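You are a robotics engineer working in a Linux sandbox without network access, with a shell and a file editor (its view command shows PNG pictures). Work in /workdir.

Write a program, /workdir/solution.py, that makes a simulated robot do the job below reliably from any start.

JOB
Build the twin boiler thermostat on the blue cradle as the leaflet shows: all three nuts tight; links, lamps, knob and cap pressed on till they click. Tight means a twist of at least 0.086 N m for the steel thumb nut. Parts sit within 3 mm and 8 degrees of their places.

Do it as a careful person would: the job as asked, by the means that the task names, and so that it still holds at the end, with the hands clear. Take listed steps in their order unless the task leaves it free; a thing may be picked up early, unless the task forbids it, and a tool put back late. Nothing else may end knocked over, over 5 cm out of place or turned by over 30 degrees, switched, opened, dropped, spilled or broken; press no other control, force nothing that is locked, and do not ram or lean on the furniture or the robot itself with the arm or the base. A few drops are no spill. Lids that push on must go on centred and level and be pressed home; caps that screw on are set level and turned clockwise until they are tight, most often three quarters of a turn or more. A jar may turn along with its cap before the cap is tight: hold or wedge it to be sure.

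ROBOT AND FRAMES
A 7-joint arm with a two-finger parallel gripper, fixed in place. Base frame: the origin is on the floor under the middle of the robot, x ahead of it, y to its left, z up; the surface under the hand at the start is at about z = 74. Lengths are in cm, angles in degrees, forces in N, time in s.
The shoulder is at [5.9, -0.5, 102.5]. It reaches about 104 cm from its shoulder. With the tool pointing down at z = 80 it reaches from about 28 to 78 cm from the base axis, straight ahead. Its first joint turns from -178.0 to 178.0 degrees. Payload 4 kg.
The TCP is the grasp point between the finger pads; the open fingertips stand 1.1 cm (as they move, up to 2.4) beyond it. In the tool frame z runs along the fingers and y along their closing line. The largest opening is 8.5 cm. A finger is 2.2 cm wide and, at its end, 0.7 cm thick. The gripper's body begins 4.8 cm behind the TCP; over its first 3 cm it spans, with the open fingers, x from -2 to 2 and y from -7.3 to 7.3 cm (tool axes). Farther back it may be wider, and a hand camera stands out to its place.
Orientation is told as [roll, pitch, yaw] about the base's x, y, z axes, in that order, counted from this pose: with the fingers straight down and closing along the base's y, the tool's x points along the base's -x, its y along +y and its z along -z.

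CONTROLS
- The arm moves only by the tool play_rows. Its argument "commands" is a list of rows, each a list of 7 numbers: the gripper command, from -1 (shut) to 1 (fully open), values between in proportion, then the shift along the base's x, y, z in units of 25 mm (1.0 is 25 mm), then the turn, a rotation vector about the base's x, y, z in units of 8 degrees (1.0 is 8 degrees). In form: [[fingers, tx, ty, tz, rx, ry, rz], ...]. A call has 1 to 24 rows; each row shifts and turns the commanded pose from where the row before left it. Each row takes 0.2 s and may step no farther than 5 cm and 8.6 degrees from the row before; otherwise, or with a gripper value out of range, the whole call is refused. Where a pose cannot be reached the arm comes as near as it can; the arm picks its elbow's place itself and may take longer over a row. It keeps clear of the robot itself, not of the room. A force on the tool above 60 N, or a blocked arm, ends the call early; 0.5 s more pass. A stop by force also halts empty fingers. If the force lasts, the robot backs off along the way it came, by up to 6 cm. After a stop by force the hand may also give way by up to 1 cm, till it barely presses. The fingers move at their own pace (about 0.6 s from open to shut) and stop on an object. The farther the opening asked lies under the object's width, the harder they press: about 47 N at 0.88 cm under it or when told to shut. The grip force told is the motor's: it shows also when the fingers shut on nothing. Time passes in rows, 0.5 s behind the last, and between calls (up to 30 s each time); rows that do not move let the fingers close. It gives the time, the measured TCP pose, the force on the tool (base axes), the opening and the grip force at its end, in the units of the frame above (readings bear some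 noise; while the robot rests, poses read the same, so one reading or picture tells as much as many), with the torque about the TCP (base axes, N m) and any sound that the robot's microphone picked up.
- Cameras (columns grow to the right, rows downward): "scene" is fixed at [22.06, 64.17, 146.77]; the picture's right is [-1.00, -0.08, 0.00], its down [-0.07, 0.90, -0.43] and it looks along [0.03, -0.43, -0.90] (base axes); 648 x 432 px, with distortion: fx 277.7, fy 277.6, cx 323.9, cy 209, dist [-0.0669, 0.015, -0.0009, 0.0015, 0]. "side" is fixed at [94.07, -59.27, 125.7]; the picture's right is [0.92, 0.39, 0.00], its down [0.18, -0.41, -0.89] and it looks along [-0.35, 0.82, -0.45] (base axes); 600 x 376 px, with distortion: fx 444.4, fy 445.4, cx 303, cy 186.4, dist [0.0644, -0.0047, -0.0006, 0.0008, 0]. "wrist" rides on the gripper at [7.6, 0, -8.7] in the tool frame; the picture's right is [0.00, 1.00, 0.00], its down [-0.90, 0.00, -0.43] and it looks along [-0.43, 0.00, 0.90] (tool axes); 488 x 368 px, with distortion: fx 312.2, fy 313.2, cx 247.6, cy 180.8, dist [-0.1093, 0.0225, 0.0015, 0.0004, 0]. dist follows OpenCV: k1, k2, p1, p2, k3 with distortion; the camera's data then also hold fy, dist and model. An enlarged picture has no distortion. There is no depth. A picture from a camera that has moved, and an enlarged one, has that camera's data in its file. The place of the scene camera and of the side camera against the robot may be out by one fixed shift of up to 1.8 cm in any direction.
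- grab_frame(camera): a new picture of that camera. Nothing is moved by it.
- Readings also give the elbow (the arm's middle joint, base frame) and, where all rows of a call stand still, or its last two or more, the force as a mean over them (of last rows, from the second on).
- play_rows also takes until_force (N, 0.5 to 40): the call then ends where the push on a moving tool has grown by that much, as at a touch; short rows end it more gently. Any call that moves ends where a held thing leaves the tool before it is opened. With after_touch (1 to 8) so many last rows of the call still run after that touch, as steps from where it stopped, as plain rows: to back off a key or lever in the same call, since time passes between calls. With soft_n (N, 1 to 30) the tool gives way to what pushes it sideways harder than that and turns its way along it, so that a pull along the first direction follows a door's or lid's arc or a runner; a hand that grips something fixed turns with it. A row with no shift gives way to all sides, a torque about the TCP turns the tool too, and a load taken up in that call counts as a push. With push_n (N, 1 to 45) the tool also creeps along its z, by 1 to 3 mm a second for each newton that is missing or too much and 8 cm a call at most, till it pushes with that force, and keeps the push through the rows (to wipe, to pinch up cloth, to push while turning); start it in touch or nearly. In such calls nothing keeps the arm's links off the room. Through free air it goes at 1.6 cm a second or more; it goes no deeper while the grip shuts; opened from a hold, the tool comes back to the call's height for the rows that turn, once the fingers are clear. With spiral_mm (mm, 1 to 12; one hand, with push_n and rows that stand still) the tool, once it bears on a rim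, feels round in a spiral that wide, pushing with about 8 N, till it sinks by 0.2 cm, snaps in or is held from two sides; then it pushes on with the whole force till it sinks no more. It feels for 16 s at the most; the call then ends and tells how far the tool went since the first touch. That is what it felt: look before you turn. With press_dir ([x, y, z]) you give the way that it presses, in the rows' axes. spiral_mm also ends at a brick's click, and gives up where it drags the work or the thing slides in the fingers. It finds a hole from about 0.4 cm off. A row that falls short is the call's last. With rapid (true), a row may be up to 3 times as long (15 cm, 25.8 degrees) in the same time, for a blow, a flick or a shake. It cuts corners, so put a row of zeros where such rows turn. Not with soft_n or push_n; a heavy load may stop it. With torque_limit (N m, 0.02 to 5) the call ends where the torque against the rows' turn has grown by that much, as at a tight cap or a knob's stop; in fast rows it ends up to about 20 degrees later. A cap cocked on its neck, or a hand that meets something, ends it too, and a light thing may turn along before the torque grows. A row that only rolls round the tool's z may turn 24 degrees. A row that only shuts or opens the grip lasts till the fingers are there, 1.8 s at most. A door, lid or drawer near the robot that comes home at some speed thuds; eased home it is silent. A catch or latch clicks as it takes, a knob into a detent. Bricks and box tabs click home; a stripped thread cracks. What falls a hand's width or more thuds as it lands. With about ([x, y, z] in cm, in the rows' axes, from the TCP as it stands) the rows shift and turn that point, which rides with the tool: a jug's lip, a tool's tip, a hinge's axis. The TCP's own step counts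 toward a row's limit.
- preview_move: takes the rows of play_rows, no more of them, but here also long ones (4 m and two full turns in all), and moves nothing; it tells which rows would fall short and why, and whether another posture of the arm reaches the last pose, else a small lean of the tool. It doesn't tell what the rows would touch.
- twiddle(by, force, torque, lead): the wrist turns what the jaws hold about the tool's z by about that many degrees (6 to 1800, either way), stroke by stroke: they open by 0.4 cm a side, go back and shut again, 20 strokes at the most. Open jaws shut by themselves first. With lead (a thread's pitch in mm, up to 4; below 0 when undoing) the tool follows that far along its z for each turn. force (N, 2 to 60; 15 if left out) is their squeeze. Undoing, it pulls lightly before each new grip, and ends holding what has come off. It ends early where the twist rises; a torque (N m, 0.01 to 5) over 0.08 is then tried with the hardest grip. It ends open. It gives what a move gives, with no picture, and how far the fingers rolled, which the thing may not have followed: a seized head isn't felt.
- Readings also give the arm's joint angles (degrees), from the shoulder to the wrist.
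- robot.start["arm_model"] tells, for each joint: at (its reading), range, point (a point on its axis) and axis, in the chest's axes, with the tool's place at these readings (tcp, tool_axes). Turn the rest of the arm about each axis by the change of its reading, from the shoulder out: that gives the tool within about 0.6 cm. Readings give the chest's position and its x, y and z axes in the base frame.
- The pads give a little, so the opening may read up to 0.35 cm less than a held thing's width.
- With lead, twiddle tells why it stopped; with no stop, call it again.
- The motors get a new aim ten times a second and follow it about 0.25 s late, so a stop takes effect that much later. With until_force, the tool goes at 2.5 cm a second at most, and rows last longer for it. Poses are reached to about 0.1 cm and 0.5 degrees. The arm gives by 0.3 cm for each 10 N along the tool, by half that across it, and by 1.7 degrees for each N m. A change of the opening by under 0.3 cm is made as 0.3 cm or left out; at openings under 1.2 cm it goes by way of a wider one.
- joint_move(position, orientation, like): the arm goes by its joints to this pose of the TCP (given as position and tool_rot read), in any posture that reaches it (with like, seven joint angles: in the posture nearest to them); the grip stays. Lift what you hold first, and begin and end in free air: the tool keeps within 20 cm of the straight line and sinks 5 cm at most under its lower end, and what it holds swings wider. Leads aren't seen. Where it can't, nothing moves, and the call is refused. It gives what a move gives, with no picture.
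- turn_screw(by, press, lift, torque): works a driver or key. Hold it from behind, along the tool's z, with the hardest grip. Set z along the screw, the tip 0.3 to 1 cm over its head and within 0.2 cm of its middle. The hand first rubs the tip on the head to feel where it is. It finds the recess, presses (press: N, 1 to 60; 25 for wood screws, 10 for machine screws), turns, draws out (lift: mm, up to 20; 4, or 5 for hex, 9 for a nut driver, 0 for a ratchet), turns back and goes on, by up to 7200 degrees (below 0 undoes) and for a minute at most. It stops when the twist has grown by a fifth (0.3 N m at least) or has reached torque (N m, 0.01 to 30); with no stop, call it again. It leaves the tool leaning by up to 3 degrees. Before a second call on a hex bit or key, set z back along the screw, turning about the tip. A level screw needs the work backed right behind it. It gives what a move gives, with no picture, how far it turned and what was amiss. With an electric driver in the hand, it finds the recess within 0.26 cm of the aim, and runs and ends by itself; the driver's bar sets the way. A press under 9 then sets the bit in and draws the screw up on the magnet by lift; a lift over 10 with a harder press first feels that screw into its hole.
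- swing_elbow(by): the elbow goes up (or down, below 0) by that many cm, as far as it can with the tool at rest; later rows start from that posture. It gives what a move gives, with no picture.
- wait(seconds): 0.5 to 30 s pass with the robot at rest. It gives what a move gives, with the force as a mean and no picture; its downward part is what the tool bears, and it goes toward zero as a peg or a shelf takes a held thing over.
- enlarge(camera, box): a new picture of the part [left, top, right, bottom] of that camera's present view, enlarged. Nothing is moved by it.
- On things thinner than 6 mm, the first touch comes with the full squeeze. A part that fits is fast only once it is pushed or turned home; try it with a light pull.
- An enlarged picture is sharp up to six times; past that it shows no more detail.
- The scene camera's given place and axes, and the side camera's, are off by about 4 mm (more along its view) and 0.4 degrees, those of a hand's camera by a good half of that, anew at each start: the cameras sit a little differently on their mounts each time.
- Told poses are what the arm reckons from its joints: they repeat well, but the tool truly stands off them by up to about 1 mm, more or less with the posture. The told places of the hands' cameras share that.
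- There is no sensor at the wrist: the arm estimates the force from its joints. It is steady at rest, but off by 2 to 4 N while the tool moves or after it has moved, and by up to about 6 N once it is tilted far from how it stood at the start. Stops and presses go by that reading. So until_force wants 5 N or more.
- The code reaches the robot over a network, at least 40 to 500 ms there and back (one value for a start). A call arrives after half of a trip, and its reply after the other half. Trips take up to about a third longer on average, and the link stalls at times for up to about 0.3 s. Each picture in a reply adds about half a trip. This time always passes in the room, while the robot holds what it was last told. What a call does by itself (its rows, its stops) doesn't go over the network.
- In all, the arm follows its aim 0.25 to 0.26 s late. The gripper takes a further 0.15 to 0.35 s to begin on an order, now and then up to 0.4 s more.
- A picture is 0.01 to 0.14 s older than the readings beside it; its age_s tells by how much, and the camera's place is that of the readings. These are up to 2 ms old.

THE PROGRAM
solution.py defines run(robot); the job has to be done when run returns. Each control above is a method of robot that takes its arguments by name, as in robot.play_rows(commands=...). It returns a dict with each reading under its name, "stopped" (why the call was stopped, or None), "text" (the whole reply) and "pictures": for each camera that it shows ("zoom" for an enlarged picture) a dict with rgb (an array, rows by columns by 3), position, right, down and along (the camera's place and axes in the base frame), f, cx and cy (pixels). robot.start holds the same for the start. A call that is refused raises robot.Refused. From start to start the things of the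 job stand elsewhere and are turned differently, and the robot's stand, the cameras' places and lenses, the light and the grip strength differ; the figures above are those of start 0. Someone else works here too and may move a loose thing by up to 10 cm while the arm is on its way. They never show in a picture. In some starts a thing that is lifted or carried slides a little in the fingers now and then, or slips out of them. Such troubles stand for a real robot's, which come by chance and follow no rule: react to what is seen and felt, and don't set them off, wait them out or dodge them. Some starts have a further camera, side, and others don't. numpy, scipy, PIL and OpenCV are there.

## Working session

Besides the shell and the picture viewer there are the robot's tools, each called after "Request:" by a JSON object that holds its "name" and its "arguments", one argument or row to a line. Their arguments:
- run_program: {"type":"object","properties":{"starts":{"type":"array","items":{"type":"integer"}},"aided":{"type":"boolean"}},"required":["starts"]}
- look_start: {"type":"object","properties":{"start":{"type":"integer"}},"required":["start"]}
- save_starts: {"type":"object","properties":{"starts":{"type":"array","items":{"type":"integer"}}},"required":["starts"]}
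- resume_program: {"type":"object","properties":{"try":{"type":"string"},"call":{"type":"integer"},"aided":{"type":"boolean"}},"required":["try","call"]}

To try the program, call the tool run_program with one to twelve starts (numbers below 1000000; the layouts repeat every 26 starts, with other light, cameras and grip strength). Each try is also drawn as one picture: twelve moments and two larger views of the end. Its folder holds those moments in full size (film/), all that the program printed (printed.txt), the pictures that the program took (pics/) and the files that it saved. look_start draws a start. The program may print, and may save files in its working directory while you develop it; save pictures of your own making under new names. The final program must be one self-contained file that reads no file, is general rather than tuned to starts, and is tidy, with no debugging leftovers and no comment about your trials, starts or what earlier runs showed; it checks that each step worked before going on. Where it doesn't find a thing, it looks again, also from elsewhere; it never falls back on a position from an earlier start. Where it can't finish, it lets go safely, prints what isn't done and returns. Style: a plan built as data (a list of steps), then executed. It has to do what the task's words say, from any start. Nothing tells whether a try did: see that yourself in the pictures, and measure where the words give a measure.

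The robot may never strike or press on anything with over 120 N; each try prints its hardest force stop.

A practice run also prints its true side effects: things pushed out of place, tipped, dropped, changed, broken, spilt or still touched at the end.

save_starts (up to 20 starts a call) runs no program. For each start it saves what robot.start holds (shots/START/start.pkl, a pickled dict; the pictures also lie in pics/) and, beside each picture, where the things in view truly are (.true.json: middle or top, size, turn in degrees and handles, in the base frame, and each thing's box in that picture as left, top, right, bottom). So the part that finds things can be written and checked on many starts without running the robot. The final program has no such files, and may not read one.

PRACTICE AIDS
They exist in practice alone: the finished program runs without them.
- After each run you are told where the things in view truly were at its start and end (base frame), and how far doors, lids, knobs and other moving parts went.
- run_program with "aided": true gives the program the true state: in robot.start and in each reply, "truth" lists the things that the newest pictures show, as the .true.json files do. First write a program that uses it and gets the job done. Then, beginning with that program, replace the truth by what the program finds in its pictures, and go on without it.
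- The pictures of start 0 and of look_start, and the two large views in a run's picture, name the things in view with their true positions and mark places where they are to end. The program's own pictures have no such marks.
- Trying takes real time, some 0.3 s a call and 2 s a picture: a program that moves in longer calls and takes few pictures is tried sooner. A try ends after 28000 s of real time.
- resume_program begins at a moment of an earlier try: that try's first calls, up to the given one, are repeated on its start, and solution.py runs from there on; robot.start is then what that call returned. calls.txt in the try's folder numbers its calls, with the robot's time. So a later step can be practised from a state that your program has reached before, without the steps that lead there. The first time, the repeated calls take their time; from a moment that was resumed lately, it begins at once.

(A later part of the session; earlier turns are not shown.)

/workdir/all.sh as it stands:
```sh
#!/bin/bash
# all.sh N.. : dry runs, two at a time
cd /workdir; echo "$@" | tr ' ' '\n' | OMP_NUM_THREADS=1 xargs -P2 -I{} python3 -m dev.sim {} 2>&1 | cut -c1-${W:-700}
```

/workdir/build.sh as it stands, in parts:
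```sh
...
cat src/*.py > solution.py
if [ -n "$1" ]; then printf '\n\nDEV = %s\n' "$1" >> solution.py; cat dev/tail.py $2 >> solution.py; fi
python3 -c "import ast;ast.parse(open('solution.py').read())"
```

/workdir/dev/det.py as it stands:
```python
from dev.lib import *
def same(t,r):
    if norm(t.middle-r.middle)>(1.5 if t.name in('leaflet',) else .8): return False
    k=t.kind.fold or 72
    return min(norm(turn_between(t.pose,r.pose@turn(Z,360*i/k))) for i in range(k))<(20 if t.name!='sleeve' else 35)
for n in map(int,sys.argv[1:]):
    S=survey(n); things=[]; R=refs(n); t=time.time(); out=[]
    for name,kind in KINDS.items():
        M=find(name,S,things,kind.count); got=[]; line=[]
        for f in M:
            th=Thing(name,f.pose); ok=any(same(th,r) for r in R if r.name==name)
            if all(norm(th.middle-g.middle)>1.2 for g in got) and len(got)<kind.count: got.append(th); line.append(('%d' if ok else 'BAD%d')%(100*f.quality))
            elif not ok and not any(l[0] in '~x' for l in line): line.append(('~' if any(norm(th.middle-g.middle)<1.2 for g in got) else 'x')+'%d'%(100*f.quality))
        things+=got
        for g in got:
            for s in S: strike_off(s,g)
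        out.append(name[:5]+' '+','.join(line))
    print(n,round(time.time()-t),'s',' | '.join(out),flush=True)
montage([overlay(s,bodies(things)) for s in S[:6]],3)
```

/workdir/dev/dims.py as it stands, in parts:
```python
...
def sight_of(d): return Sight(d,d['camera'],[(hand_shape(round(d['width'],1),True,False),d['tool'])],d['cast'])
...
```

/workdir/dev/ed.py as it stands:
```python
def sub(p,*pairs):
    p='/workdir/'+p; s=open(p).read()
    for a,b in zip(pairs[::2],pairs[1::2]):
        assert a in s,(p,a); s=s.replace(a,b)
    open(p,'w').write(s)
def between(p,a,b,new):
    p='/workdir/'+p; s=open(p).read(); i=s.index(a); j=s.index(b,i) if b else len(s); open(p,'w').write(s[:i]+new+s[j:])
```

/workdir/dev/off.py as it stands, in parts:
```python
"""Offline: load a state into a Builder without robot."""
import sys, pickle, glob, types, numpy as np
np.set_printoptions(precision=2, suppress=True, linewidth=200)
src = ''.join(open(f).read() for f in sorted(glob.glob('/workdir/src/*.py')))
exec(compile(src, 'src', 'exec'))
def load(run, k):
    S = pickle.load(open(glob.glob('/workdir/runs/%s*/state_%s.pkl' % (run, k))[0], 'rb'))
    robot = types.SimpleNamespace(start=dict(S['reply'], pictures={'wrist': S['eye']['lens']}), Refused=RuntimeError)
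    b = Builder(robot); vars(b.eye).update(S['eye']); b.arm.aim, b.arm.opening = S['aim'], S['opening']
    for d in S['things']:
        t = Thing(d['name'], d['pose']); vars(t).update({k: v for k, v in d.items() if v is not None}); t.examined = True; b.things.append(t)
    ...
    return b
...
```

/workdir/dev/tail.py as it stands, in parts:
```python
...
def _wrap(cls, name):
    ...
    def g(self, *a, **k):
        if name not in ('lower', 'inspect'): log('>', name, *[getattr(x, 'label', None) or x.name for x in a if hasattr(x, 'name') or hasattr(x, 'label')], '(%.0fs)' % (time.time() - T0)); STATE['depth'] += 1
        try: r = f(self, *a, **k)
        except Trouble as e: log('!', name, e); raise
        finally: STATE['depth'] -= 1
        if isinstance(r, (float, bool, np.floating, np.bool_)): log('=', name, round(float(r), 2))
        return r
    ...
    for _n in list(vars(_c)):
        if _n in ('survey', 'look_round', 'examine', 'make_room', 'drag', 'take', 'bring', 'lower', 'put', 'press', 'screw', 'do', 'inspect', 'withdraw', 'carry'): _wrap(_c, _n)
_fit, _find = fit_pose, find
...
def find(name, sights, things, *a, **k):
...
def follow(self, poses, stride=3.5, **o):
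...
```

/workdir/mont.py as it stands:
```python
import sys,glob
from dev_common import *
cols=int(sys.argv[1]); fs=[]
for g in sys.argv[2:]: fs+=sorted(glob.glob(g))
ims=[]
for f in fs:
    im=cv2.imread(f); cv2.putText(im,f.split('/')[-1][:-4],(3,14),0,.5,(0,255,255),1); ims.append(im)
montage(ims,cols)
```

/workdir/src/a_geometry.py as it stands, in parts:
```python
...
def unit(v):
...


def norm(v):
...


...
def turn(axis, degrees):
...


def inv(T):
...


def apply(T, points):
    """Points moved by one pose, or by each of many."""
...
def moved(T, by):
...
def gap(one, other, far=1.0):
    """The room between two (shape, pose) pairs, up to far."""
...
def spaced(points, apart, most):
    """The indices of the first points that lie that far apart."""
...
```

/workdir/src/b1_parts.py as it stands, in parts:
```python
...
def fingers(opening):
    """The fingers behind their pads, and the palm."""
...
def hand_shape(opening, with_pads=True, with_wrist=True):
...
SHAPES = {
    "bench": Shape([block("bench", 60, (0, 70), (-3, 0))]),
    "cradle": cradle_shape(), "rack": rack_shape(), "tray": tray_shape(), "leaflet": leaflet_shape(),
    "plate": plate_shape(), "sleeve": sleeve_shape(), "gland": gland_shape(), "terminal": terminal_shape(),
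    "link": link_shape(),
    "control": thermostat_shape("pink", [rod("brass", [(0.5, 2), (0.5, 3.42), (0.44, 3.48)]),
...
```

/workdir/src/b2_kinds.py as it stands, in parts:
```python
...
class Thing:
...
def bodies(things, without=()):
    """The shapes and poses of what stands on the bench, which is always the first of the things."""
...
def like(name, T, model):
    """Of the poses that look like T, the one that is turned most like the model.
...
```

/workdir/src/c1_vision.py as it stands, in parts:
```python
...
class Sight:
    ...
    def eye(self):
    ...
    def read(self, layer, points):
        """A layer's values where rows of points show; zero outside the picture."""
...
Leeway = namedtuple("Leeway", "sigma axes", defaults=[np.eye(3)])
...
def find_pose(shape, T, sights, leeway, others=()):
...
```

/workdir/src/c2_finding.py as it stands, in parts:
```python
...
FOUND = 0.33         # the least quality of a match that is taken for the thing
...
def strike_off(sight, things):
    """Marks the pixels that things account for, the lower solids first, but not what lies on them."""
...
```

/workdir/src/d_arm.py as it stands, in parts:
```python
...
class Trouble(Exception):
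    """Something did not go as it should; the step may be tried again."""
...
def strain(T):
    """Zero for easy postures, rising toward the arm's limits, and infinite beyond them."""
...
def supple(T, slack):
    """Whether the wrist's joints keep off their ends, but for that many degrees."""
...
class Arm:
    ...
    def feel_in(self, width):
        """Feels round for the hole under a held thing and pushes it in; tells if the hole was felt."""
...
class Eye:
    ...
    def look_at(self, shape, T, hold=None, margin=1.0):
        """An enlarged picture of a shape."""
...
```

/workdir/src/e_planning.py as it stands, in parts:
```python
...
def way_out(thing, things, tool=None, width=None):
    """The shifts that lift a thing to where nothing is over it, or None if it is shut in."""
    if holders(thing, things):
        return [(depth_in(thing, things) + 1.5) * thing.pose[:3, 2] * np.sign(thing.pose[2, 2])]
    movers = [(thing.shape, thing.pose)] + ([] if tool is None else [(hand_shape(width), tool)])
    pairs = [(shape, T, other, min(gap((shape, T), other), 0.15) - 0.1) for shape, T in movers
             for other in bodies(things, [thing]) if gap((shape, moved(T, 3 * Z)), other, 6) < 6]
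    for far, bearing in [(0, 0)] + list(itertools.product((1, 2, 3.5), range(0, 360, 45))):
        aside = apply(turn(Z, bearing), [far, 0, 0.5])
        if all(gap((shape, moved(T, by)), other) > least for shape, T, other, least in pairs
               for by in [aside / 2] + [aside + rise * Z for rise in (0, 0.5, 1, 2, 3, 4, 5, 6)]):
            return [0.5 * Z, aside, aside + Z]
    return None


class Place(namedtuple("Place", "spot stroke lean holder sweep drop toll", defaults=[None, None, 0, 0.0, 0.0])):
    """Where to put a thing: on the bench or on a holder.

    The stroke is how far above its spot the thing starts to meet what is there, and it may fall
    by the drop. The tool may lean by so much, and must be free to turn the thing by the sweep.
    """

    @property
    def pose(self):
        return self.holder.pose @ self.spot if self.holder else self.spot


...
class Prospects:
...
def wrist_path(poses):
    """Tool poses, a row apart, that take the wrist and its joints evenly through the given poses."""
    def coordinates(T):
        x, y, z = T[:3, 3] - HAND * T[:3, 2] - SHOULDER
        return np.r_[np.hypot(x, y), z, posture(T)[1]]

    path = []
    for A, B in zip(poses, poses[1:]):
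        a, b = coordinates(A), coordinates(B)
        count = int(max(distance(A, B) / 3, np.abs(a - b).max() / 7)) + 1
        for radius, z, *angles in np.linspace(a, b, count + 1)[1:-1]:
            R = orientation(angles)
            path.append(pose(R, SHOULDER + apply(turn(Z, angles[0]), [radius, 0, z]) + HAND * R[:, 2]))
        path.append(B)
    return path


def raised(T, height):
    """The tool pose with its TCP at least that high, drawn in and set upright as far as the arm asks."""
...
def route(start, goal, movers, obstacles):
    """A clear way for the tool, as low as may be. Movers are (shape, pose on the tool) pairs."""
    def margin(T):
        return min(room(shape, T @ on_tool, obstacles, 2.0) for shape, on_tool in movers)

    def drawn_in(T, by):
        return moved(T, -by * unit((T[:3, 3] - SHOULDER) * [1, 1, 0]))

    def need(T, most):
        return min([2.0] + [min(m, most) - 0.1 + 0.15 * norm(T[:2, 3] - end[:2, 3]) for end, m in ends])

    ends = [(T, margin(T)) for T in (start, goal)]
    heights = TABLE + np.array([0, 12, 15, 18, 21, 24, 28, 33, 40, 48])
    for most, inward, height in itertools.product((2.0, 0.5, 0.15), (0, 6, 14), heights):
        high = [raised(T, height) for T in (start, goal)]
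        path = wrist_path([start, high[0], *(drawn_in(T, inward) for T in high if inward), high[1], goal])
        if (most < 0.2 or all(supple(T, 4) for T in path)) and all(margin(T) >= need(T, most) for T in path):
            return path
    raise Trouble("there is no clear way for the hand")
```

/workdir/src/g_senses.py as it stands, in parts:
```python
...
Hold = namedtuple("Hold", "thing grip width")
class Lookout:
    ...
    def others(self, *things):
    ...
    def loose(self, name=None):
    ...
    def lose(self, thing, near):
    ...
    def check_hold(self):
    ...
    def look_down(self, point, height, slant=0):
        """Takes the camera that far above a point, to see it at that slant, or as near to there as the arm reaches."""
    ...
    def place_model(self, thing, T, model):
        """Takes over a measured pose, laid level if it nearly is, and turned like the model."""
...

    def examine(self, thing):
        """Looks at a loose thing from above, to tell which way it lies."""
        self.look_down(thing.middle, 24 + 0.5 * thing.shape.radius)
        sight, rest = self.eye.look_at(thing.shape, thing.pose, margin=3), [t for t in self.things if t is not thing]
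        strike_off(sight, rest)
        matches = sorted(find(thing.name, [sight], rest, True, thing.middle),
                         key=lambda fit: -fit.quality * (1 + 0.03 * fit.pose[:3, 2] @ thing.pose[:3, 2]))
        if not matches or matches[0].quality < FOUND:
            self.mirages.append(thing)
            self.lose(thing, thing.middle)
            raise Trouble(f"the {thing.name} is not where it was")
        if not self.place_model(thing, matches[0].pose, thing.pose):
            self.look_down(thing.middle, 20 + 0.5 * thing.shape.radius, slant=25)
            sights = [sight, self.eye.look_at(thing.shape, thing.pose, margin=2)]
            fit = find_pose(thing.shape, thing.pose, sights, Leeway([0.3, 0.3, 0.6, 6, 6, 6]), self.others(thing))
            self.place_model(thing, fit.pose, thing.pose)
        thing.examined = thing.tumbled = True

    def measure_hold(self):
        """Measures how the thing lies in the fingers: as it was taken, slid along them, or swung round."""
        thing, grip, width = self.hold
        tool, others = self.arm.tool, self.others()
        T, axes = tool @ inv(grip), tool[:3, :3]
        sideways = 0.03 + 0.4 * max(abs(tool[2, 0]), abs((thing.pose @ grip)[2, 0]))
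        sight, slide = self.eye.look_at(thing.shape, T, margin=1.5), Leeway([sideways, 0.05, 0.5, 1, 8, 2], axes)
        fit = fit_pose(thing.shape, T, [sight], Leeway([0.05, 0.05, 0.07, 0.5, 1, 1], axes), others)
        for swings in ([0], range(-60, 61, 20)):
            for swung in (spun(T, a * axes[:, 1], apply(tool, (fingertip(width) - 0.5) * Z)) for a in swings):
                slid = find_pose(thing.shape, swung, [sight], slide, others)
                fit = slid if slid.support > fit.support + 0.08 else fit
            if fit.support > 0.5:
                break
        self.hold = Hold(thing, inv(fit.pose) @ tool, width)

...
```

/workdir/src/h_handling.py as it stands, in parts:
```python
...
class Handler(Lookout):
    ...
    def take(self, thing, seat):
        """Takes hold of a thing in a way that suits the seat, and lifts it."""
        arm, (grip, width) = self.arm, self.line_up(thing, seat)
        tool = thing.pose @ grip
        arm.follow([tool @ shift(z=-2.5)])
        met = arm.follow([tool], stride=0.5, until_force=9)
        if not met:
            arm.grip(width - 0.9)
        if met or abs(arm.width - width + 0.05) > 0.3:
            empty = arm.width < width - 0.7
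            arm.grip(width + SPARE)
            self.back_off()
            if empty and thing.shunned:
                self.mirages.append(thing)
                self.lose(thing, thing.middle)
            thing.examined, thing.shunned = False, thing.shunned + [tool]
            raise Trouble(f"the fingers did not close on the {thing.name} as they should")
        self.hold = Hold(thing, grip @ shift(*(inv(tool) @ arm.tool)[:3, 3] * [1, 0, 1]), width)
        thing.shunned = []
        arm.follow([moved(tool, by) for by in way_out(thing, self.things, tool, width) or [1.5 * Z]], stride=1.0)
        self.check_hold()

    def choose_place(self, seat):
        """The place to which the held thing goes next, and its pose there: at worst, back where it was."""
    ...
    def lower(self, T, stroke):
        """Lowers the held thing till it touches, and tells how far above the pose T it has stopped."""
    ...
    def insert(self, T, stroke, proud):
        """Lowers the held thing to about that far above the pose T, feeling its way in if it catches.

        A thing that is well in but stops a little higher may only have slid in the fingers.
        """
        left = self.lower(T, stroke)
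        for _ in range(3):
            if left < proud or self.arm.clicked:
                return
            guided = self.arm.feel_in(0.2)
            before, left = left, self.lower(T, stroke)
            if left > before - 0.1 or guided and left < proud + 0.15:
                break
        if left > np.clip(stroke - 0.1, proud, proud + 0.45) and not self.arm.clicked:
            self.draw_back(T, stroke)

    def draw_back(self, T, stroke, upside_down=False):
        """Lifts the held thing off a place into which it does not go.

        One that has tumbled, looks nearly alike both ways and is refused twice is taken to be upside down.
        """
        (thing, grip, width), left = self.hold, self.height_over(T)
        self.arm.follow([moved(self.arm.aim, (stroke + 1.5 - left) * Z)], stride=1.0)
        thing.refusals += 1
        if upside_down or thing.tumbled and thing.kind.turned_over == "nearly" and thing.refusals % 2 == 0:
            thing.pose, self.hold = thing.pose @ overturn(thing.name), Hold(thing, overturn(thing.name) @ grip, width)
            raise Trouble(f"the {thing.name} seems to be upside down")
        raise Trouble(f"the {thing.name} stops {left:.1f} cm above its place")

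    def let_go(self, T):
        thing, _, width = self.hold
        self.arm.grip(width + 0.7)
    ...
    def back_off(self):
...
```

```bash
cd /workdir && cat > /tmp/r.py <<'E'
exec(open('/workdir/dev/off.py').read())
b = load('029_start24', 4)
D = pickle.load(open('/workdir/runs/029_start24/f057.pkl', 'rb'))
g = b.loose('gland')[0]; g.pose = D['pose']; print(g.middle, g.pose[:3,:3])
tool = moved(D['tool'], np.array([58.81, 34.37, 78.59]) - D['tool'][:3, 3]); print(tool)
print(way_out(g, b.things, tool, 2.98))
b.hold = Hold(g, inv(g.pose) @ tool, 2.98); start = moved(tool, np.array([60.86, 34.4, 80.14]) - tool[:3, 3])
movers = [(hand_shape(3.0), np.eye(4)), (g.shape, inv(b.hold.grip))]
for dz in range(0, 14):
    T = moved(start, dz * Z); print(dz, [[round(gap((s, T @ o), (t.shape, t.pose), 2), 2) for t in b.things if t.name in ('cradle', 'plate', 'hood')] for s, o in movers], strain(T), raised(start, start[2,3]+dz)[:3,3])
E
python3 /tmp/r.py
```

```text
[57.86 35.51 75.78] [[-0.65 -0.76 -0.  ]
 [ 0.76 -0.65  0.  ]
 [-0.    0.    1.  ]]
[[-0.6   0.78 -0.16 58.81]
 [ 0.76  0.62  0.2  34.37]
 [ 0.26  0.   -0.97 78.59]
 [ 0.    0.    0.    1.  ]]
[array([0. , 0. , 0.5]), array([-0. , -2. ,  0.5]), array([-0. , -2. ,  1.5])]
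0 [[0.96, 2.0, 1.66], [1.07, 2.0, 1.84]] 0.0 [60.86 34.4  80.14]
1 [[0.95, 2.0, 1.66], [0.25, 2.0, 0.99]] 0.0 [60.86 34.4  81.14]
2 [[0.95, 2.0, 1.66], [-0.13, 2.0, 0.57]] 0.0 [60.86 34.4  82.14]
3 [[0.97, 2.0, 1.66], [-0.13, 2.0, 0.56]] 0.0 [60.86 34.4  83.14]
4 [[1.31, 2.0, 1.66], [-0.06, 2.0, 0.56]] 0.0 [60.86 34.4  84.14]
5 [[2.0, 2.0, 2.0], [0.57, 2.0, 0.64]] 0.0 [60.86 34.4  85.14]
6 [[2.0, 2.0, 2.0], [1.46, 2.0, 1.1]] 0.0 [60.86 34.4  86.14]
7 [[2.0, 2.0, 2.0], [2.0, 2.0, 1.19]] 0.0 [60.86 34.4  87.14]
8 [[2.0, 2.0, 2.0], [2.0, 2.0, 1.85]] 0.0 [60.86 34.4  88.14]
9 [[2.0, 2.0, 2.0], [2.0, 2.0, 2.0]] 0.0 [60.86 34.4  89.14]
10 [[2.0, 2.0, 2.0], [2.0, 2.0, 2.0]] 0.0 [60.86 34.4  90.14]
11 [[2.0, 2.0, 2.0], [2.0, 2.0, 2.0]] 0.0 [60.86 34.4  91.14]
12 [[2.0, 2.0, 2.0], [2.0, 2.0, 2.0]] 0.0 [60.86 34.4  92.14]
13 [[2.0, 2.0, 2.0], [2.0, 2.0, 2.0]] 0.0008974154617244228 [60.86 34.4  93.14]
```

```bash
cd /workdir && python3 mont.py 2 runs/029_start24/f00{1,3}.jpg && cat > /tmp/r.py <<'E'
exec(open('/workdir/dev/off.py').read())
b = load('029_start24', 0)
D = pickle.load(open('/workdir/runs/029_start24/f003.pkl', 'rb'))
g = Thing('control', D['pose']); b.things.append(g); print(g.middle, g.pose[:3,:3])
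tool = moved(D['tool'], np.array([44.3, 46.11, 77.86]) - D['tool'][:3, 3]); print(tool, inv(g.pose) @ tool)
print(way_out(g, b.things, tool, .6))
b.hold = Hold(g, inv(g.pose) @ tool, .6); start = moved(tool, np.array([44.3, 45.12, 79.33]) - tool[:3, 3])
movers = [(hand_shape(.6), np.eye(4)), (g.shape, inv(b.hold.grip))]
for dz in range(0, 14, 1):
    T = moved(start, dz * Z); print(dz, [[round(gap((s, T @ o), (t.shape, t.pose), 2), 2) for t in b.things if t.name in ('cradle', 'plate')] for s, o in movers])
place, T = b.choose_place(None); print(T, T @ b.hold.grip)
for P in route(start, moved(T, 1.5 * Z) @ b.hold.grip, movers, b.others())[::3]: print(P[:3, 3], P[:3, 2])
E
python3 /tmp/r.py
```

```text
[49.41 48.91 76.5 ] [[-0.57 -0.15 -0.81]
 [ 0.78  0.21 -0.59]
 [ 0.26 -0.97  0.  ]]
[[-0.54 -0.5   0.68 44.3 ]
 [-0.72  0.7  -0.05 46.11]
 [-0.45 -0.52 -0.73 77.86]
 [ 0.    0.    0.    1.  ]] [[-0.37  0.7  -0.62  1.08]
 [ 0.37  0.72  0.59 -1.1 ]
 [ 0.86 -0.01 -0.52  6.33]
 [ 0.    0.    0.    1.  ]]
[array([0. , 0. , 0.5]), array([ 2.47, -2.47,  0.5 ]), array([ 2.47, -2.47,  1.5 ])]
0 [[0.78, 0.3], [0.72, 2.0]]
1 [[0.66, 0.75], [0.76, 2.0]]
2 [[0.56, 1.19], [0.54, 2.0]]
3 [[0.56, 1.67], [0.39, 2.0]]
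4 [[1.16, 2.0], [0.4, 2.0]]
5 [[1.62, 2.0], [1.0, 2.0]]
6 [[2.0, 2.0], [1.77, 2.0]]
7 [[2.0, 2.0], [2.0, 2.0]]
8 [[2.0, 2.0], [2.0, 2.0]]
9 [[2.0, 2.0], [2.0, 2.0]]
10 [[2.0, 2.0], [2.0, 2.0]]
11 [[2.0, 2.0], [2.0, 2.0]]
12 [[2.0, 2.0], [2.0, 2.0]]
13 [[2.0, 2.0], [2.0, 2.0]]
[[-0.71  0.7   0.   44.62]
 [-0.7  -0.71  0.   67.66]
 [ 0.    0.    1.   80.18]
 [ 0.    0.    0.    1.  ]] [[ 0.52  0.    0.86 43.08]
 [-0.01 -1.    0.01 67.69]
 [ 0.86 -0.01 -0.52 86.51]
 [ 0.    0.    0.    1.  ]]
[44.46 45.08 82.01] [ 0.68 -0.06 -0.73]
[44.45 45.06 89.61] [ 0.68 -0.06 -0.73]
[44.55 46.56 91.99] [ 0.69 -0.05 -0.72]
[44.84 48.73 91.99] [ 0.71 -0.04 -0.7 ]
[45.03 50.9  92.  ] [ 0.73 -0.03 -0.68]
[45.12 53.06 92.01] [ 0.75 -0.03 -0.66]
[45.12 55.21 92.03] [ 0.77 -0.02 -0.64]
[45.02 57.34 92.04] [ 0.79 -0.01 -0.62]
[44.83 59.46 92.05] [ 0.8  -0.01 -0.6 ]
[44.53 61.56 92.05] [ 0.82 -0.   -0.58]
[44.14 63.63 92.05] [ 0.83  0.   -0.56]
[43.66 65.68 92.03] [ 0.84  0.01 -0.54]
[43.08 67.69 92.  ] [ 0.86  0.01 -0.52]
```

View /workdir/v.png

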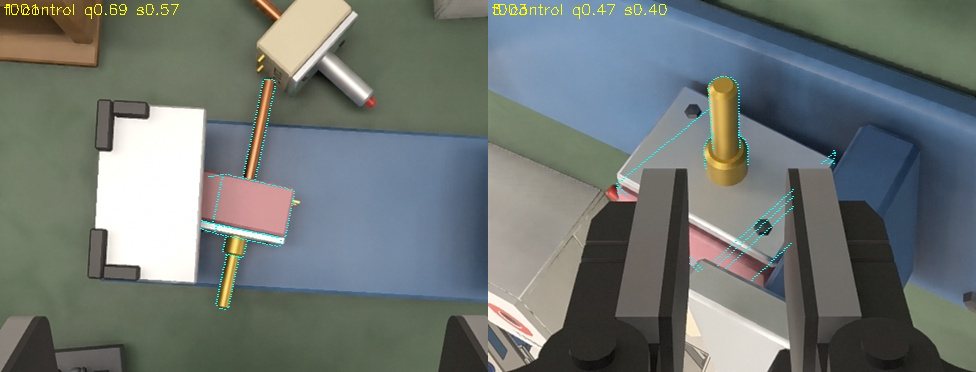

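```bash
cd /workdir && sed -n 1,25p dev/dims.py | cut -c1-220; cat > /tmp/r.py <<'E'
from dev.dims import *
from dev.off import load
b = load('029_start24', 0)
Ds = [pickle.load(open('/workdir/runs/029_start24/f00%d.pkl' % k, 'rb')) for k in (1, 3)]
S = [sight_of(D) for D in Ds]; sh = SHAPES['control']; T0 = Ds[0]['pose']
for a in range(0, 180, 15):
    T = T0 @ turn(Z, a)
    for views in ([S[0]], [S[1]], S):
        f = find_pose(sh, T, views, Leeway([.3, .3, .5, 6, 6, 6]), b.others())
        print(a, 'q%.2f s%.2f' % (f.quality, f.support), apply(f.pose, sh.middle), f.pose[2, :3], end=' | ')
    print()
E
PYTHONPATH=$PYTHONPATH:/workdir python3 /tmp/r.py
```

```text
from dev.lib import *
import inspect
_src=open('/workdir/src/c1_vision.py').read(); _a=_src.index('def outline('); _b=_src.index('def surface(')
exec(_src[_a:_b].replace('def outline(','def outline2(').replace('return Outline(points, pixels, normals, slopes, weight[edge[k]])','return Outline(points, pixels, normals, slopes, weight[edge[k]]), edge[k], share[seen]'
def sight_of(d): return Sight(d,d['camera'],[(hand_shape(round(d['width'],1),True,False),d['tool'])],d['cast'])
def kept(name,*runs,where=lambda d:True):
    out,seen=[],set()
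    for r in runs:
        for f in sorted(glob.glob(f'/workdir/runs/{r}/f*.pkl')):
            d=pickle.load(open(f,'rb')); key=(f[:-8],d['rgb'][::40,::40].tobytes())
            d['file']=f[14:-4]
            if d['name']==name and key not in seen and where(d): seen.add(key); out.append(d)
    return out
def refine(build,P,D,fix=(),sig=.1,show=6,cols=3,sigma=(.1,.1,.04,.4,.4,2),start='pose'):
    P=dict(P); P0=dict(P); names=[k for k in P if k not in fix]; n=len(names); S=[sight_of(d) for d in D]
    Ts=[d[start] for d in D]; V=np.zeros((len(D),6)); x=np.zeros(n)
    O=[[(SHAPES[a],b) for a,b in d['others']] for d in D]
    for lv,w in ((1,4),(1,3),(0,4),(0,3),(0,2),(0,2),(0,1.5)):
        sh=build(P); Dv=np.array([(build({**P,k:P[k]+1e-4}).edges[:,:2]-sh.edges[:,:2])/1e-4 for k in names])
        rows=[];res=[];wt=[]
        for i,s in enumerate(S):
            T=stepped(Ts[i],V[i],np.eye(3),apply(Ts[i],sh.middle))[0]; o,e,sr=outline2(sh,T,s,O[i],500)
            if len(o.points)<5: continue
            r,st=s.nearest_edges(o.pixels,o.normals,w,lv); J=np.zeros((len(r),n+6*len(D)))
            J[:,:n]=np.einsum('pij,ij->ip',Dv[:,e,0]*(1-sr)[:,None]+Dv[:,e,1]*sr[:,None],o.slopes@T[:3,:3])
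0 q0.70 s0.59 [49.23 48.95 76.19] [ 0.24 -0.97 -0.03] | 0 q0.48 s0.44 [49.43 48.91 76.48] [ 0.37 -0.93  0.01] | 0 q0.57 s0.44 [49.2  48.89 76.62] [ 0.21 -0.98 -0.  ] | 
15 q0.71 s0.60 [49.24 48.96 76.2 ] [ 0.24 -0.97 -0.03] | 15 q0.39 s0.27 [49.47 48.88 76.01] [-0.23 -0.97  0.09] | 15 q0.56 s0.42 [49.2  48.89 76.63] [-0.13 -0.99 -0.  ] | 
30 q0.72 s0.58 [49.25 48.96 75.96] [-0.21 -0.98 -0.03] | 30 q0.46 s0.47 [49.37 48.92 76.53] [-0.39 -0.92 -0.  ] | 30 q0.55 s0.40 [49.21 48.94 76.1 ] [-0.18 -0.98 -0.01] | 
45 q0.71 s0.58 [49.24 48.96 75.99] [-0.39 -0.92 -0.03] | 45 q0.50 s0.45 [49.53 48.97 76.45] [-0.53 -0.85 -0.  ] | 45 q0.56 s0.44 [49.23 48.9  76.65] [-0.4  -0.92 -0.01] | 
60 q0.67 s0.54 [49.23 48.95 76.16] [-0.71 -0.7  -0.03] | 60 q0.46 s0.39 [49.35 48.9  76.54] [-0.72 -0.69  0.  ] | 60 q0.55 s0.41 [49.22 48.9  76.65] [-0.73 -0.68 -0.01] | 
75 q0.66 s0.53 [49.24 48.96 76.09] [-0.87 -0.49 -0.03] | 75 q0.46 s0.35 [49.42 48.87 76.44] [-0.94 -0.34  0.02] | 75 q0.54 s0.40 [49.22 48.9  76.63] [-0.9  -0.43 -0.01] | 
90 q0.73 s0.61 [49.25 48.97 76.06] [-1.   -0.03 -0.04] | 90 q0.72 s0.77 [49.58 48.99 76.45] [-1.   -0.   -0.01] | 90 q0.67 s0.59 [49.22 48.89 76.63] [-1.   -0.01 -0.01] | 
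105 q0.73 s0.61 [49.25 48.97 76.08] [-1.   -0.02 -0.04] | 105 q0.72 s0.77 [49.58 48.99 76.45] [-1.    0.   -0.01] | 105 q0.67 s0.59 [49.22 48.89 76.63] [-1.   -0.   -0.01] | 
120 q0.73 s0.62 [49.26 48.96 76.13] [-1.   -0.02 -0.04] | 120 q0.72 s0.77 [49.58 48.99 76.45] [-1.    0.   -0.01] | 120 q0.66 s0.56 [49.22 48.89 76.63] [-1.    0.03 -0.01] | 
135 q0.68 s0.55 [49.23 48.95 76.2 ] [-0.86  0.52 -0.03] | 135 q0.52 s0.45 [49.29 48.99 76.7 ] [-0.93  0.38 -0.03] | 135 q0.58 s0.46 [49.22 48.9  76.65] [-0.89  0.46 -0.01] | 
150 q0.68 s0.55 [49.23 48.95 76.14] [-0.68  0.73 -0.03] | 150 q0.42 s0.39 [49.37 48.89 76.51] [-0.71  0.71  0.01] | 150 q0.54 s0.41 [49.22 48.9  76.66] [-0.7   0.71 -0.01] | 
165 q0.73 s0.59 [49.25 48.97 76.08] [-0.25  0.97 -0.04] | 165 q0.50 s0.43 [49.35 48.9  76.54] [-0.39  0.92  0.  ] | 165 q0.58 s0.44 [49.22 48.9  76.65] [-0.42  0.91 -0.01] | 
```

```bash
cd /workdir && python3 - <<'E'
exec(open('dev/ed.py').read())
between('src/e_planning.py', '    pairs = [(shape, T, other, min(gap(', 'class Place(', '''    pairs = [(shape, T, other, gap((shape, T), other)) for shape, T in movers
             for other in bodies(things, [thing]) if gap((shape, moved(T, 3 * Z)), other, 6) < 6]
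    asides = [apply(turn(Z, bearing), [far, 0, 0.5])
              for far, bearing in [(0, 0)] + list(itertools.product((1, 2, 3.5), range(0, 360, 45)))]
    for most, aside in itertools.product((0.5, 0.05), asides):
        if all(gap((shape, moved(T, by)), other) > min(now - 0.1 + 0.15 * max(norm(by) - 1, 0), most)
               for shape, T, other, now in pairs
               for by in [aside / 2] + [aside + rise * Z for rise in (0, 0.5, 1, 2, 3, 4, 5, 6)]):
            return [0.5 * Z, aside, aside + Z]
    return None


''')
sub('src/e_planning.py', '''    for most, inward, height in itertools.product((2.0, 0.5, 0.15), (0, 6, 14), heights):
        high = [raised(T, height) for T in (start, goal)]
        path = wrist_path([start, high[0], *(drawn_in(T, inward) for T in high if inward), high[1], goal])
        if (most < 0.2 or all(supple(T, 4) for T in path)) and all(margin(T) >= need(T, most) for T in path):
            return path
''', '''    sidesteps = [moved(start, apply(turn(Z, bearing), 2 * X)) for bearing in range(0, 360, 45)]
    for first in [start] + sorted((T for T in sidesteps if margin(T) > 0.15), key=margin, reverse=True):
        for most, inward, height in itertools.product((2.0, 0.5, 0.15), (0, 6, 14), heights):
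            high = [raised(T, height) for T in (first, goal)]
            path = wrist_path([start, first, high[0], *(drawn_in(T, inward) for T in high if inward), high[1], goal])
            if (most < 0.2 or all(supple(T, 4) for T in path)) and all(margin(T) >= need(T, most) for T in path):
                return path
''')
sub('src/e_planning.py', '''    for A, B in zip(poses, poses[1:]):
        a, b''', '''    for A, B in zip(poses, poses[1:]):
        if A is B:
            continue
        a, b''')
between('src/g_senses.py', '    def examine(self, thing):', '    def measure_hold(self):', '''    def examine(self, thing):
        """Looks at a loose thing from above and at a slant, to tell which way it lies."""
        self.look_down(thing.middle, 24 + 0.5 * thing.shape.radius)
        sights, rest = [self.eye.look_at(thing.shape, thing.pose, margin=3)], [t for t in self.things if t is not thing]
        strike_off(sights[0], rest)
        matches = find(thing.name, sights, rest, True, thing.middle)
        if not matches or matches[0].quality < FOUND:
            self.mirages.append(thing)
            self.lose(thing, thing.middle)
            raise Trouble(f"the {thing.name} is not where it was")
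        guesses = np.array([like(thing.name, fit.pose, thing.pose) for fit in matches if fit.quality > 0.8 * matches[0].quality])
        guesses = guesses[spaced(guesses[:, :3].reshape(len(guesses), -1), 0.4, 6)]
        self.look_down(apply(guesses[0], thing.shape.middle), 20 + 0.5 * thing.shape.radius, slant=25)
        sights.append(self.eye.look_at(thing.shape, guesses[0], margin=2))
        leeway = Leeway([0.3, 0.3, 0.6, 6, 6, 6 if thing.kind.fold or guesses[0][2, 2] < 0.9 else 0.01])
        fits = [find_pose(thing.shape, T, sights, leeway, self.others(thing)) for T in [*guesses, thing.pose]]
        best = max(fits, key=lambda fit: fit.quality * (1 + 0.03 * fit.pose[:3, 2] @ thing.pose[:3, 2]))
        self.place_model(thing, best.pose, thing.pose)
        thing.examined = thing.tumbled = True

''')
sub('src/h_handling.py', '''        arm.follow([moved(tool, by) for by in way_out(thing, self.things, tool, width) or [1.5 * Z]], stride=1.0)
        self.check_hold()
''', '''        self.lift(way_out(thing, self.things, tool, width))

    def lift(self, shifts):
        """Lifts the thing just taken by these shifts; past an overhang it feels its way, and gives up if it snags."""
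        arm, thing, tool = self.arm, self.hold.thing, self.arm.aim
        way = [moved(tool, by) for by in shifts or [0.5 * Z]]
        arm.follow(way, stride=1.0)
        tight = shifts is None or len(shifts) > 1 and norm(shifts[-1][:2]) > 0
        snagged = tight and arm.follow([moved(arm.aim, 5 * Z)], 0.5, until_force=9)
        self.check_hold()
        if snagged:
            arm.follow([way[-1], moved(way[-1], (tool[2, 3] - way[-1][2, 3] + 0.3) * Z)], 0.5, until_force=9)
            self.let_go(moved(thing.pose, (way[-1] - tool)[:3, 3] * [1, 1, 0]))
            self.back_off()
            thing.examined = False
            raise Trouble(f"the {thing.name} catches on something above it")
''')
between('src/h_handling.py', '        left = self.lower(T, stroke)\n        for _ in range(3):', '    def draw_back(', '''        left = self.lower(T, stroke)
        if left < proud or self.arm.clicked:
            return
        for _ in range(3):
            guided = self.arm.feel_in(0.2)
            before, left = left, self.lower(T, stroke)
            if self.arm.clicked:
                return
            if left < proud + 0.15 * guided or left > before - 0.1:
                break
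        if left > np.clip(stroke - 0.1, proud, proud + 0.45) or stroke and self.gone_astray(moved(T, left * Z)):
            self.draw_back(T, stroke)

    def gone_astray(self, T):
        """Tells if the held thing shows beside the pose T, and if so takes it to lie that way in the fingers."""
        thing, grip, width = self.hold
        sight, tool = self.eye.look_at(thing.shape, T), self.arm.tool
        near, free = (find_pose(thing.shape, T, [sight], Leeway(sigma), self.others())
                      for sigma in ([0.06, 0.06, 0.12, 1, 1, 2], [0.4, 0.4, 0.05, 4, 4, 3]))
        off = (apply(free.pose, thing.shape.middle) - apply(T, thing.shape.middle)) * [1, 1, 0]
        astray = norm(off) > 0.3 and free.support > max(near.support + 0.15, 0.5)
        if astray:
            self.hold = Hold(thing, inv(moved(tool @ inv(grip), 0.15 * unit(off))) @ tool, width)
        return astray

''')
sub('src/h_handling.py', '''raise Trouble(f"the {thing.name} stops {left:.1f} cm above its place")''', '''raise Trouble(f"the {thing.name} does not go into its place")''')
sub('dev/tail.py', "'withdraw', 'carry')", "'withdraw', 'carry', 'gone_astray')", "if name not in ('lower', 'inspect')", "if name not in ('lower', 'inspect', 'gone_astray')")
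E
cat dev/sim.py | cut -c1-250
```

```text
"""Kinematic dry run of the whole plan on a stored layout: python3 -m dev.sim N.. [from=K to=K]"""
from dev.sv import *
OPT=dict(a.split('=') for a in sys.argv[1:] if '=' in a)
class Fake:
    Refused=RuntimeError
    def __init__(s):
        s.start=pickle.load(open('/workdir/shots/2/start.pkl','rb')); s.T=tool_pose(s.start); s.w=8.5; s.t=0; s.notes=[]; s.stop=0; s.start['joint angles']=[0]*7
    def reply(s):
        return dict(position=s.T[:3,3].copy(),tool_rot=Rotation.from_matrix((s.T@inv(DOWN))[:3,:3]).as_euler('xyz',degrees=True),width=s.w,stopped=None,text='snap two sides rose to the torque',wrist_force=[0,0,0],t=s.t,**{'joint angles':[0]*7})
    def play_rows(s,commands,**k):
        b=s.b
        for r in commands:
            r=np.array(r); s.T=moved(spun(s.T,8*r[4:],s.T[:3,3]),2.5*r[1:4]); w=(r[0]+1)*4.25; s.t+=.2
            s.w=max(w,s.stop)
            span,a=posture(s.T)
            if span>73.3 or span<28 or a[3]>117 or abs(a[4])>172 or abs(a[2])>160: s.notes.append('LIMIT %.1f %s'%(span,a.round()))
            m=min([gap((hand_shape(round(s.w,1)),s.T),o,.1) for o in b.others()]+[lowest(hand_shape(round(s.w,1)),s.T)-TABLE]) if not s.quiet else 1
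            if m<-.12: s.notes.append('HIT %.2f %s at %s'%(m,[t.name for t in b.things[1:] if gap((hand_shape(round(s.w,1)),s.T),(t.shape,t.pose))<-.1],s.T[:3,3].round()))
        return s.reply()
    def joint_move(s,**k): return s.reply()
    twiddle=joint_move
class Dry(Builder):
    def note(s,*a): s.arm.robot.notes.append(' '.join(map(str,a)))
    def survey(s,aside=0): pass
    def line_up(s,t,seat): g,w=Builder.line_up(s,t,seat); s.arm.robot.stop=w; return g,w
    def let_go(s,T): s.arm.robot.stop=0; Builder.let_go(s,T)
    def relocate(s,t): return True
    def examine(s,t): s.look_down(t.middle,24+.5*t.shape.radius); t.examined=True
    def measure_hold(s): pass
    def measure_holder(s,h,L,least): return [s.travel(T) for T in L]
    def inspect(s,t,*a): pass
    def insert(s,T,stroke,proud): s.arm.follow([T@s.hold.grip]); s.arm.clicked=True
    def take(s,t,seat):
        s.arm.robot.quiet=False; Builder.take(s,t,seat); s.note('%s(w%.1f t%.0f)'%('take' if t.name==s.part else 'MOVE '+t.name,s.hold.width,angle(s.arm.tool[:3,2],-Z)))
    def drag(s,t):
        at=t.middle; P=t.pose; t0=time.time(); s.arm.drag=lambda by:(setattr(s.arm.robot,'quiet',True),s.arm.follow([M@moved(s.arm.aim,-1.2*Z) for M in by]))
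        Builder.drag(s,t); s.arm.robot.quiet=False; s.note('DRAG',t.name,at.round(),(t.middle-at).round(),'r%.0f t%.0f %.0fs'%(turn_between(P,t.pose)[2],angle(s.arm.tool[:3,2],-Z),time.time()-t0))
def setup(n):
    r=Fake(); r.quiet=False; b=r.b=Dry(r); b.things=[Thing(*x) for x in pickle.load(open(f'/workdir/dev/lay/{n}.pkl','rb'))]
    for t in b.things: t.examined=t.pose[2,2]>.9
    return r,b
def play(r,b,ks):
    out=[]
    for k in ks:
        step=PLAN[k]; b.part=step.part; r.notes=[]; t=time.time(); ok=False
        for attempt in range(3):
            try: b.do(step,attempt); ok=True; break
            except Trouble as e: r.notes.append('TROUBLE '+str(e))
        N=[x for i,x in enumerate(r.notes) if not i or x[:4]!=r.notes[i-1][:4] or x[:4] in('take','MOVE','DRAG')]
        if len(N)>1 or not ok or time.time()-t>20 or 'all' in OPT: out.append('%s: %s%s'%(step.label,' '.join(N),' [%.0fs]'%(time.time()-t) if time.time()-t>20 else ''))
        if not ok: out.append('FAILED'); pickle.dump(([(t.name,t.pose,t.built_in) for t in b.things],k),open('/tmp/fail.pkl','wb')); break
    return out
if __name__=='__main__':
    for n in [int(a) for a in sys.argv[1:] if '=' not in a]:
        r,b=setup(n); t=time.time(); out=play(r,b,range(int(OPT.get('to',20))))
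        print('==',n,'%.0fs'%(time.time()-t),' | '.join(out),flush=True)
```

```bash
cd /workdir && cat det.py | cut -c1-200 | head -20; ls dev/lay | tr '\n' ' '; (for r in 029_start24 026_start4 026_start7 026_start10 026_start11 026_start15 026_start16 026_start18 026_start19 027_start20 027_start25; do echo $r; done | OMP_NUM_THREADS=1 timeout 570 xargs -P2 -I{} python3 det.py {} > /tmp/det.txt 2>&1); tail -5 /tmp/det.txt | cut -c1-300; ls dev/lay | tr '\n' ' '
```

```text
"""Survey regression: det.py N.. (old surveys) or RUN..; stores the layout in dev/lay/N.pkl"""
from dev.sv import *
os.makedirs('dev/lay',exist_ok=True)
def same(t,r):
    if norm(t.middle-r.middle)>(1.5 if t.name in('leaflet',) else .9): return False
    k=t.kind.fold or 72
    return min(norm(turn_between(t.pose,r.pose@turn(Z,360*i/k))) for i in range(k))<(20 if t.name!='sleeve' else 35)
_find=find
for a in sys.argv[1:]:
    n=int(a.split('start')[-1])%26; t=time.time()
    if 'start' in a: b,S=first(a)
    else: b,_=builder('022_start2'); S=survey(n,('wide','tile'))
    R=refs(n) if n in SURVEYS else [Thing(*x) for x in pickle.load(open(f'dev/lay/{n}.pkl','rb'))] if os.path.exists(f'dev/lay/{n}.pkl') else None
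    out=[]
    def find(name,*x,**k):
        M=_find(name,*x,**k); ok=lambda f:R is None or any(same(Thing(name,f.pose),r) for r in R if r.name==name)
        out.append(name[:4]+(':NONE' if not M else (' %d' if ok(M[0]) else ' BAD%d')%(100*M[0].quality)+''.join('x%d'%(100*f.quality) for f in [f for f in M[1:] if not ok(f) and f.quality>.8*M[0].qual
    b.things=[find_bench([s for s in S if s.f<350])]; b.take_stock(S,True); B=b.things[0].pose
    print(a,round(time.time()-t),'s bench',B[:2,3],round(heading(B[:3,0])),' '.join(o for o in out if 'B' in o or 'x' in o[4:] or 'N' in o or int(o[-2:])<55),flush=True)
    if not os.path.exists(f'dev/lay/{n}.pkl'): pickle.dump([(t.name,t.pose) for t in b.things],open(f'dev/lay/{n}.pkl','wb'))
0.pkl 1.pkl 12.pkl 13.pkl 14.pkl 17.pkl 2.pkl 21.pkl 22.pkl 23.pkl 3.pkl 5.pkl 6.pkl 8.pkl 9.pkl 026_start16 22 s bench [42.85 14.85] -45 
026_start18 21 s bench [32.95 11.17] -45 
026_start19 22 s bench [28.99 21.92] -45 
027_start20 23 s bench [36.06 22.2 ] -45 
027_start25 22 s bench [43.13 21.92] -45 
0.pkl 1.pkl 10.pkl 11.pkl 12.pkl 13.pkl 14.pkl 15.pkl 16.pkl 17.pkl 18.pkl 19.pkl 2.pkl 20.pkl 21.pkl 22.pkl 23.pkl 24.pkl 25.pkl 3.pkl 4.pkl 5.pkl 6.pkl 7.pkl 8.pkl 9.pkl 
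```

```bash
cd /workdir && W=420 timeout 578 ./all.sh 24 1 2 3 4 6 7 8 9 10 11 12 13 14 15 16 17 18
```

```text
== 1 20s 
== 24 38s back plate: MOVE control(w0.6 t33) take(w5.8 t0) | safety limiter: take(w4.2 t4) take(w4.2 t45) | hood: DRAG hood [73. 45. 77.] [-1. -5.  0.] r8 t20 3s take(w5.8 t30)
== 2 49s control thermostat: take(w0.6 t33) take(w4.2 t0)
== 3 32s back plate: MOVE sleeve(w1.7 t0) take(w5.8 t0) | control thermostat: take(w3.4 t29) take(w4.2 t0)
== 6 33s control thermostat: take(w4.2 t0) take(w4.2 t45)
== 4 39s back plate: MOVE sleeve(w1.7 t15) take(w5.8 t0) | safety limiter: take(w3.4 t16) take(w1.0 t63)
== 7 29s back plate: MOVE limiter(w1.0 t15) take(w5.8 t0)
== 8 47s left gland: MOVE control(w3.4 t5) take(w3.0 t15) | safety limiter: take(w1.0 t29) take(w4.2 t15) | hood: DRAG hood [76. 39. 77.] [-4.  3.  0.] r15 t20 3s take(w5.8 t30)
== 9 42s back plate: MOVE control(w3.4 t1) take(w5.8 t0) | left sleeve: take(w1.2 t18) take(w1.2 t27) take(w1.7 t0) | safety limiter: take(w1.0 t23) take(w4.2 t0)
== 10 46s back plate: MOVE sleeve(w1.7 t0) take(w5.8 t0) | control thermostat: take(w4.2 t15) take(w4.2 t60) | safety limiter: take(w1.0 t46) take(w4.2 t0)
== 11 61s back plate: MOVE sleeve(w1.7 t0) take(w5.8 t0) | control thermostat: take(w4.2 t30) take(w4.2 t45) | safety limiter: take(w3.4 t14) take(w4.2 t0)
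== 12 37s safety limiter: take(w1.0 t32) take(w4.2 t0) | hood: DRAG hood [97. 27. 77.] [-14.  -5.   0.] r45 t50 3s take(w5.8 t15)
== 13 47s safety limiter: take(w3.4 t29) take(w4.2 t0)
== 14 51s back plate: MOVE control(w4.2 t0) take(w5.8 t0) | left sleeve: DRAG sleeve [38. 53. 75.] [-5. -2.  0.] r0 t0 11s take(w1.2 t42) take(w1.7 t0) | control thermostat: take(w4.2 t0) take(w4.2 t60)
== 16 20s 
== 15 55s right sleeve: DRAG sleeve [29. 77. 75.] [ 8. -3.  0.] r0 t30 1s take(w1.2 t18) take(w1.2 t27) take(w1.7 t0) | safety limiter: take(w1.0 t39) take(w4.2 t0)
== 17 43s back plate: MOVE control(w3.4 t14) take(w5.8 t0) | safety limiter: take(w1.0 t33) take(w4.2 t0) | clamp bar: DRAG bar [36. 71. 74.] [-1. -8.  0.] r0 t20 4s take(w2.0 t0) | hood: DRAG hood [81. 28. 77.] [-8.  0.  0.] r0 t20 4s take(w5.8 t15)
== 18 70s control thermostat: take(w4.2 t15) take(w4.2 t0) | safety limiter: take(w3.4 t1) take(w1.0 t63)
```

```bash
cd /workdir && grep -B14 '! inspect the nut' runs/029_start14/log.txt | grep -v '#' | cut -c1-140; python3 mont.py 4 $(grep -B9 '! inspect the nut' runs/029_start14/log.txt | grep -o 'f[0-9][0-9][0-9]' | sed 's|^|runs/029_start14/|; s|$|.jpg|' | head -8)
```

```text
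f134 nut q0.68 s0.57 v1.00 [-0.04 -0.16  0.11  0.16 -0.24  0.14]
f135 nut q0.61 s0.44 v1.00 [-0.01 -0.15  0.09 -0.34  0.58 -0.09]
f136 nut q0.61 s0.44 v1.00 [-0.01 -0.15  0.09 -0.34  0.58 -0.09]
f137 nut q0.69 s0.53 v1.00 [ 0.   -0.11 -0.07  0.09  0.04  2.04]
f138 nut q0.69 s0.54 v1.00 [ 0.   0.  -0.  -0.   0.   0.6]
! inspect the nut does not sit in its place
--
f147 nut q0.67 s0.57 v1.00 [-0.09 -0.18  0.18  0.31 -0.73 -0.03]
f148 nut q0.66 s0.52 v1.00 [-0.07 -0.21  0.11  0.38 -0.41  0.02]
f149 nut q0.66 s0.52 v1.00 [-0.07 -0.21  0.11  0.38 -0.41  0.02]
f150 nut q0.67 s0.51 v1.00 [-0.01 -0.13 -0.07 -0.14 -0.13 -0.19]
f151 nut q0.70 s0.56 v1.00 [-0.03 -0.   -0.   -0.   -0.    0.79]
! inspect the nut does not sit in its place
```

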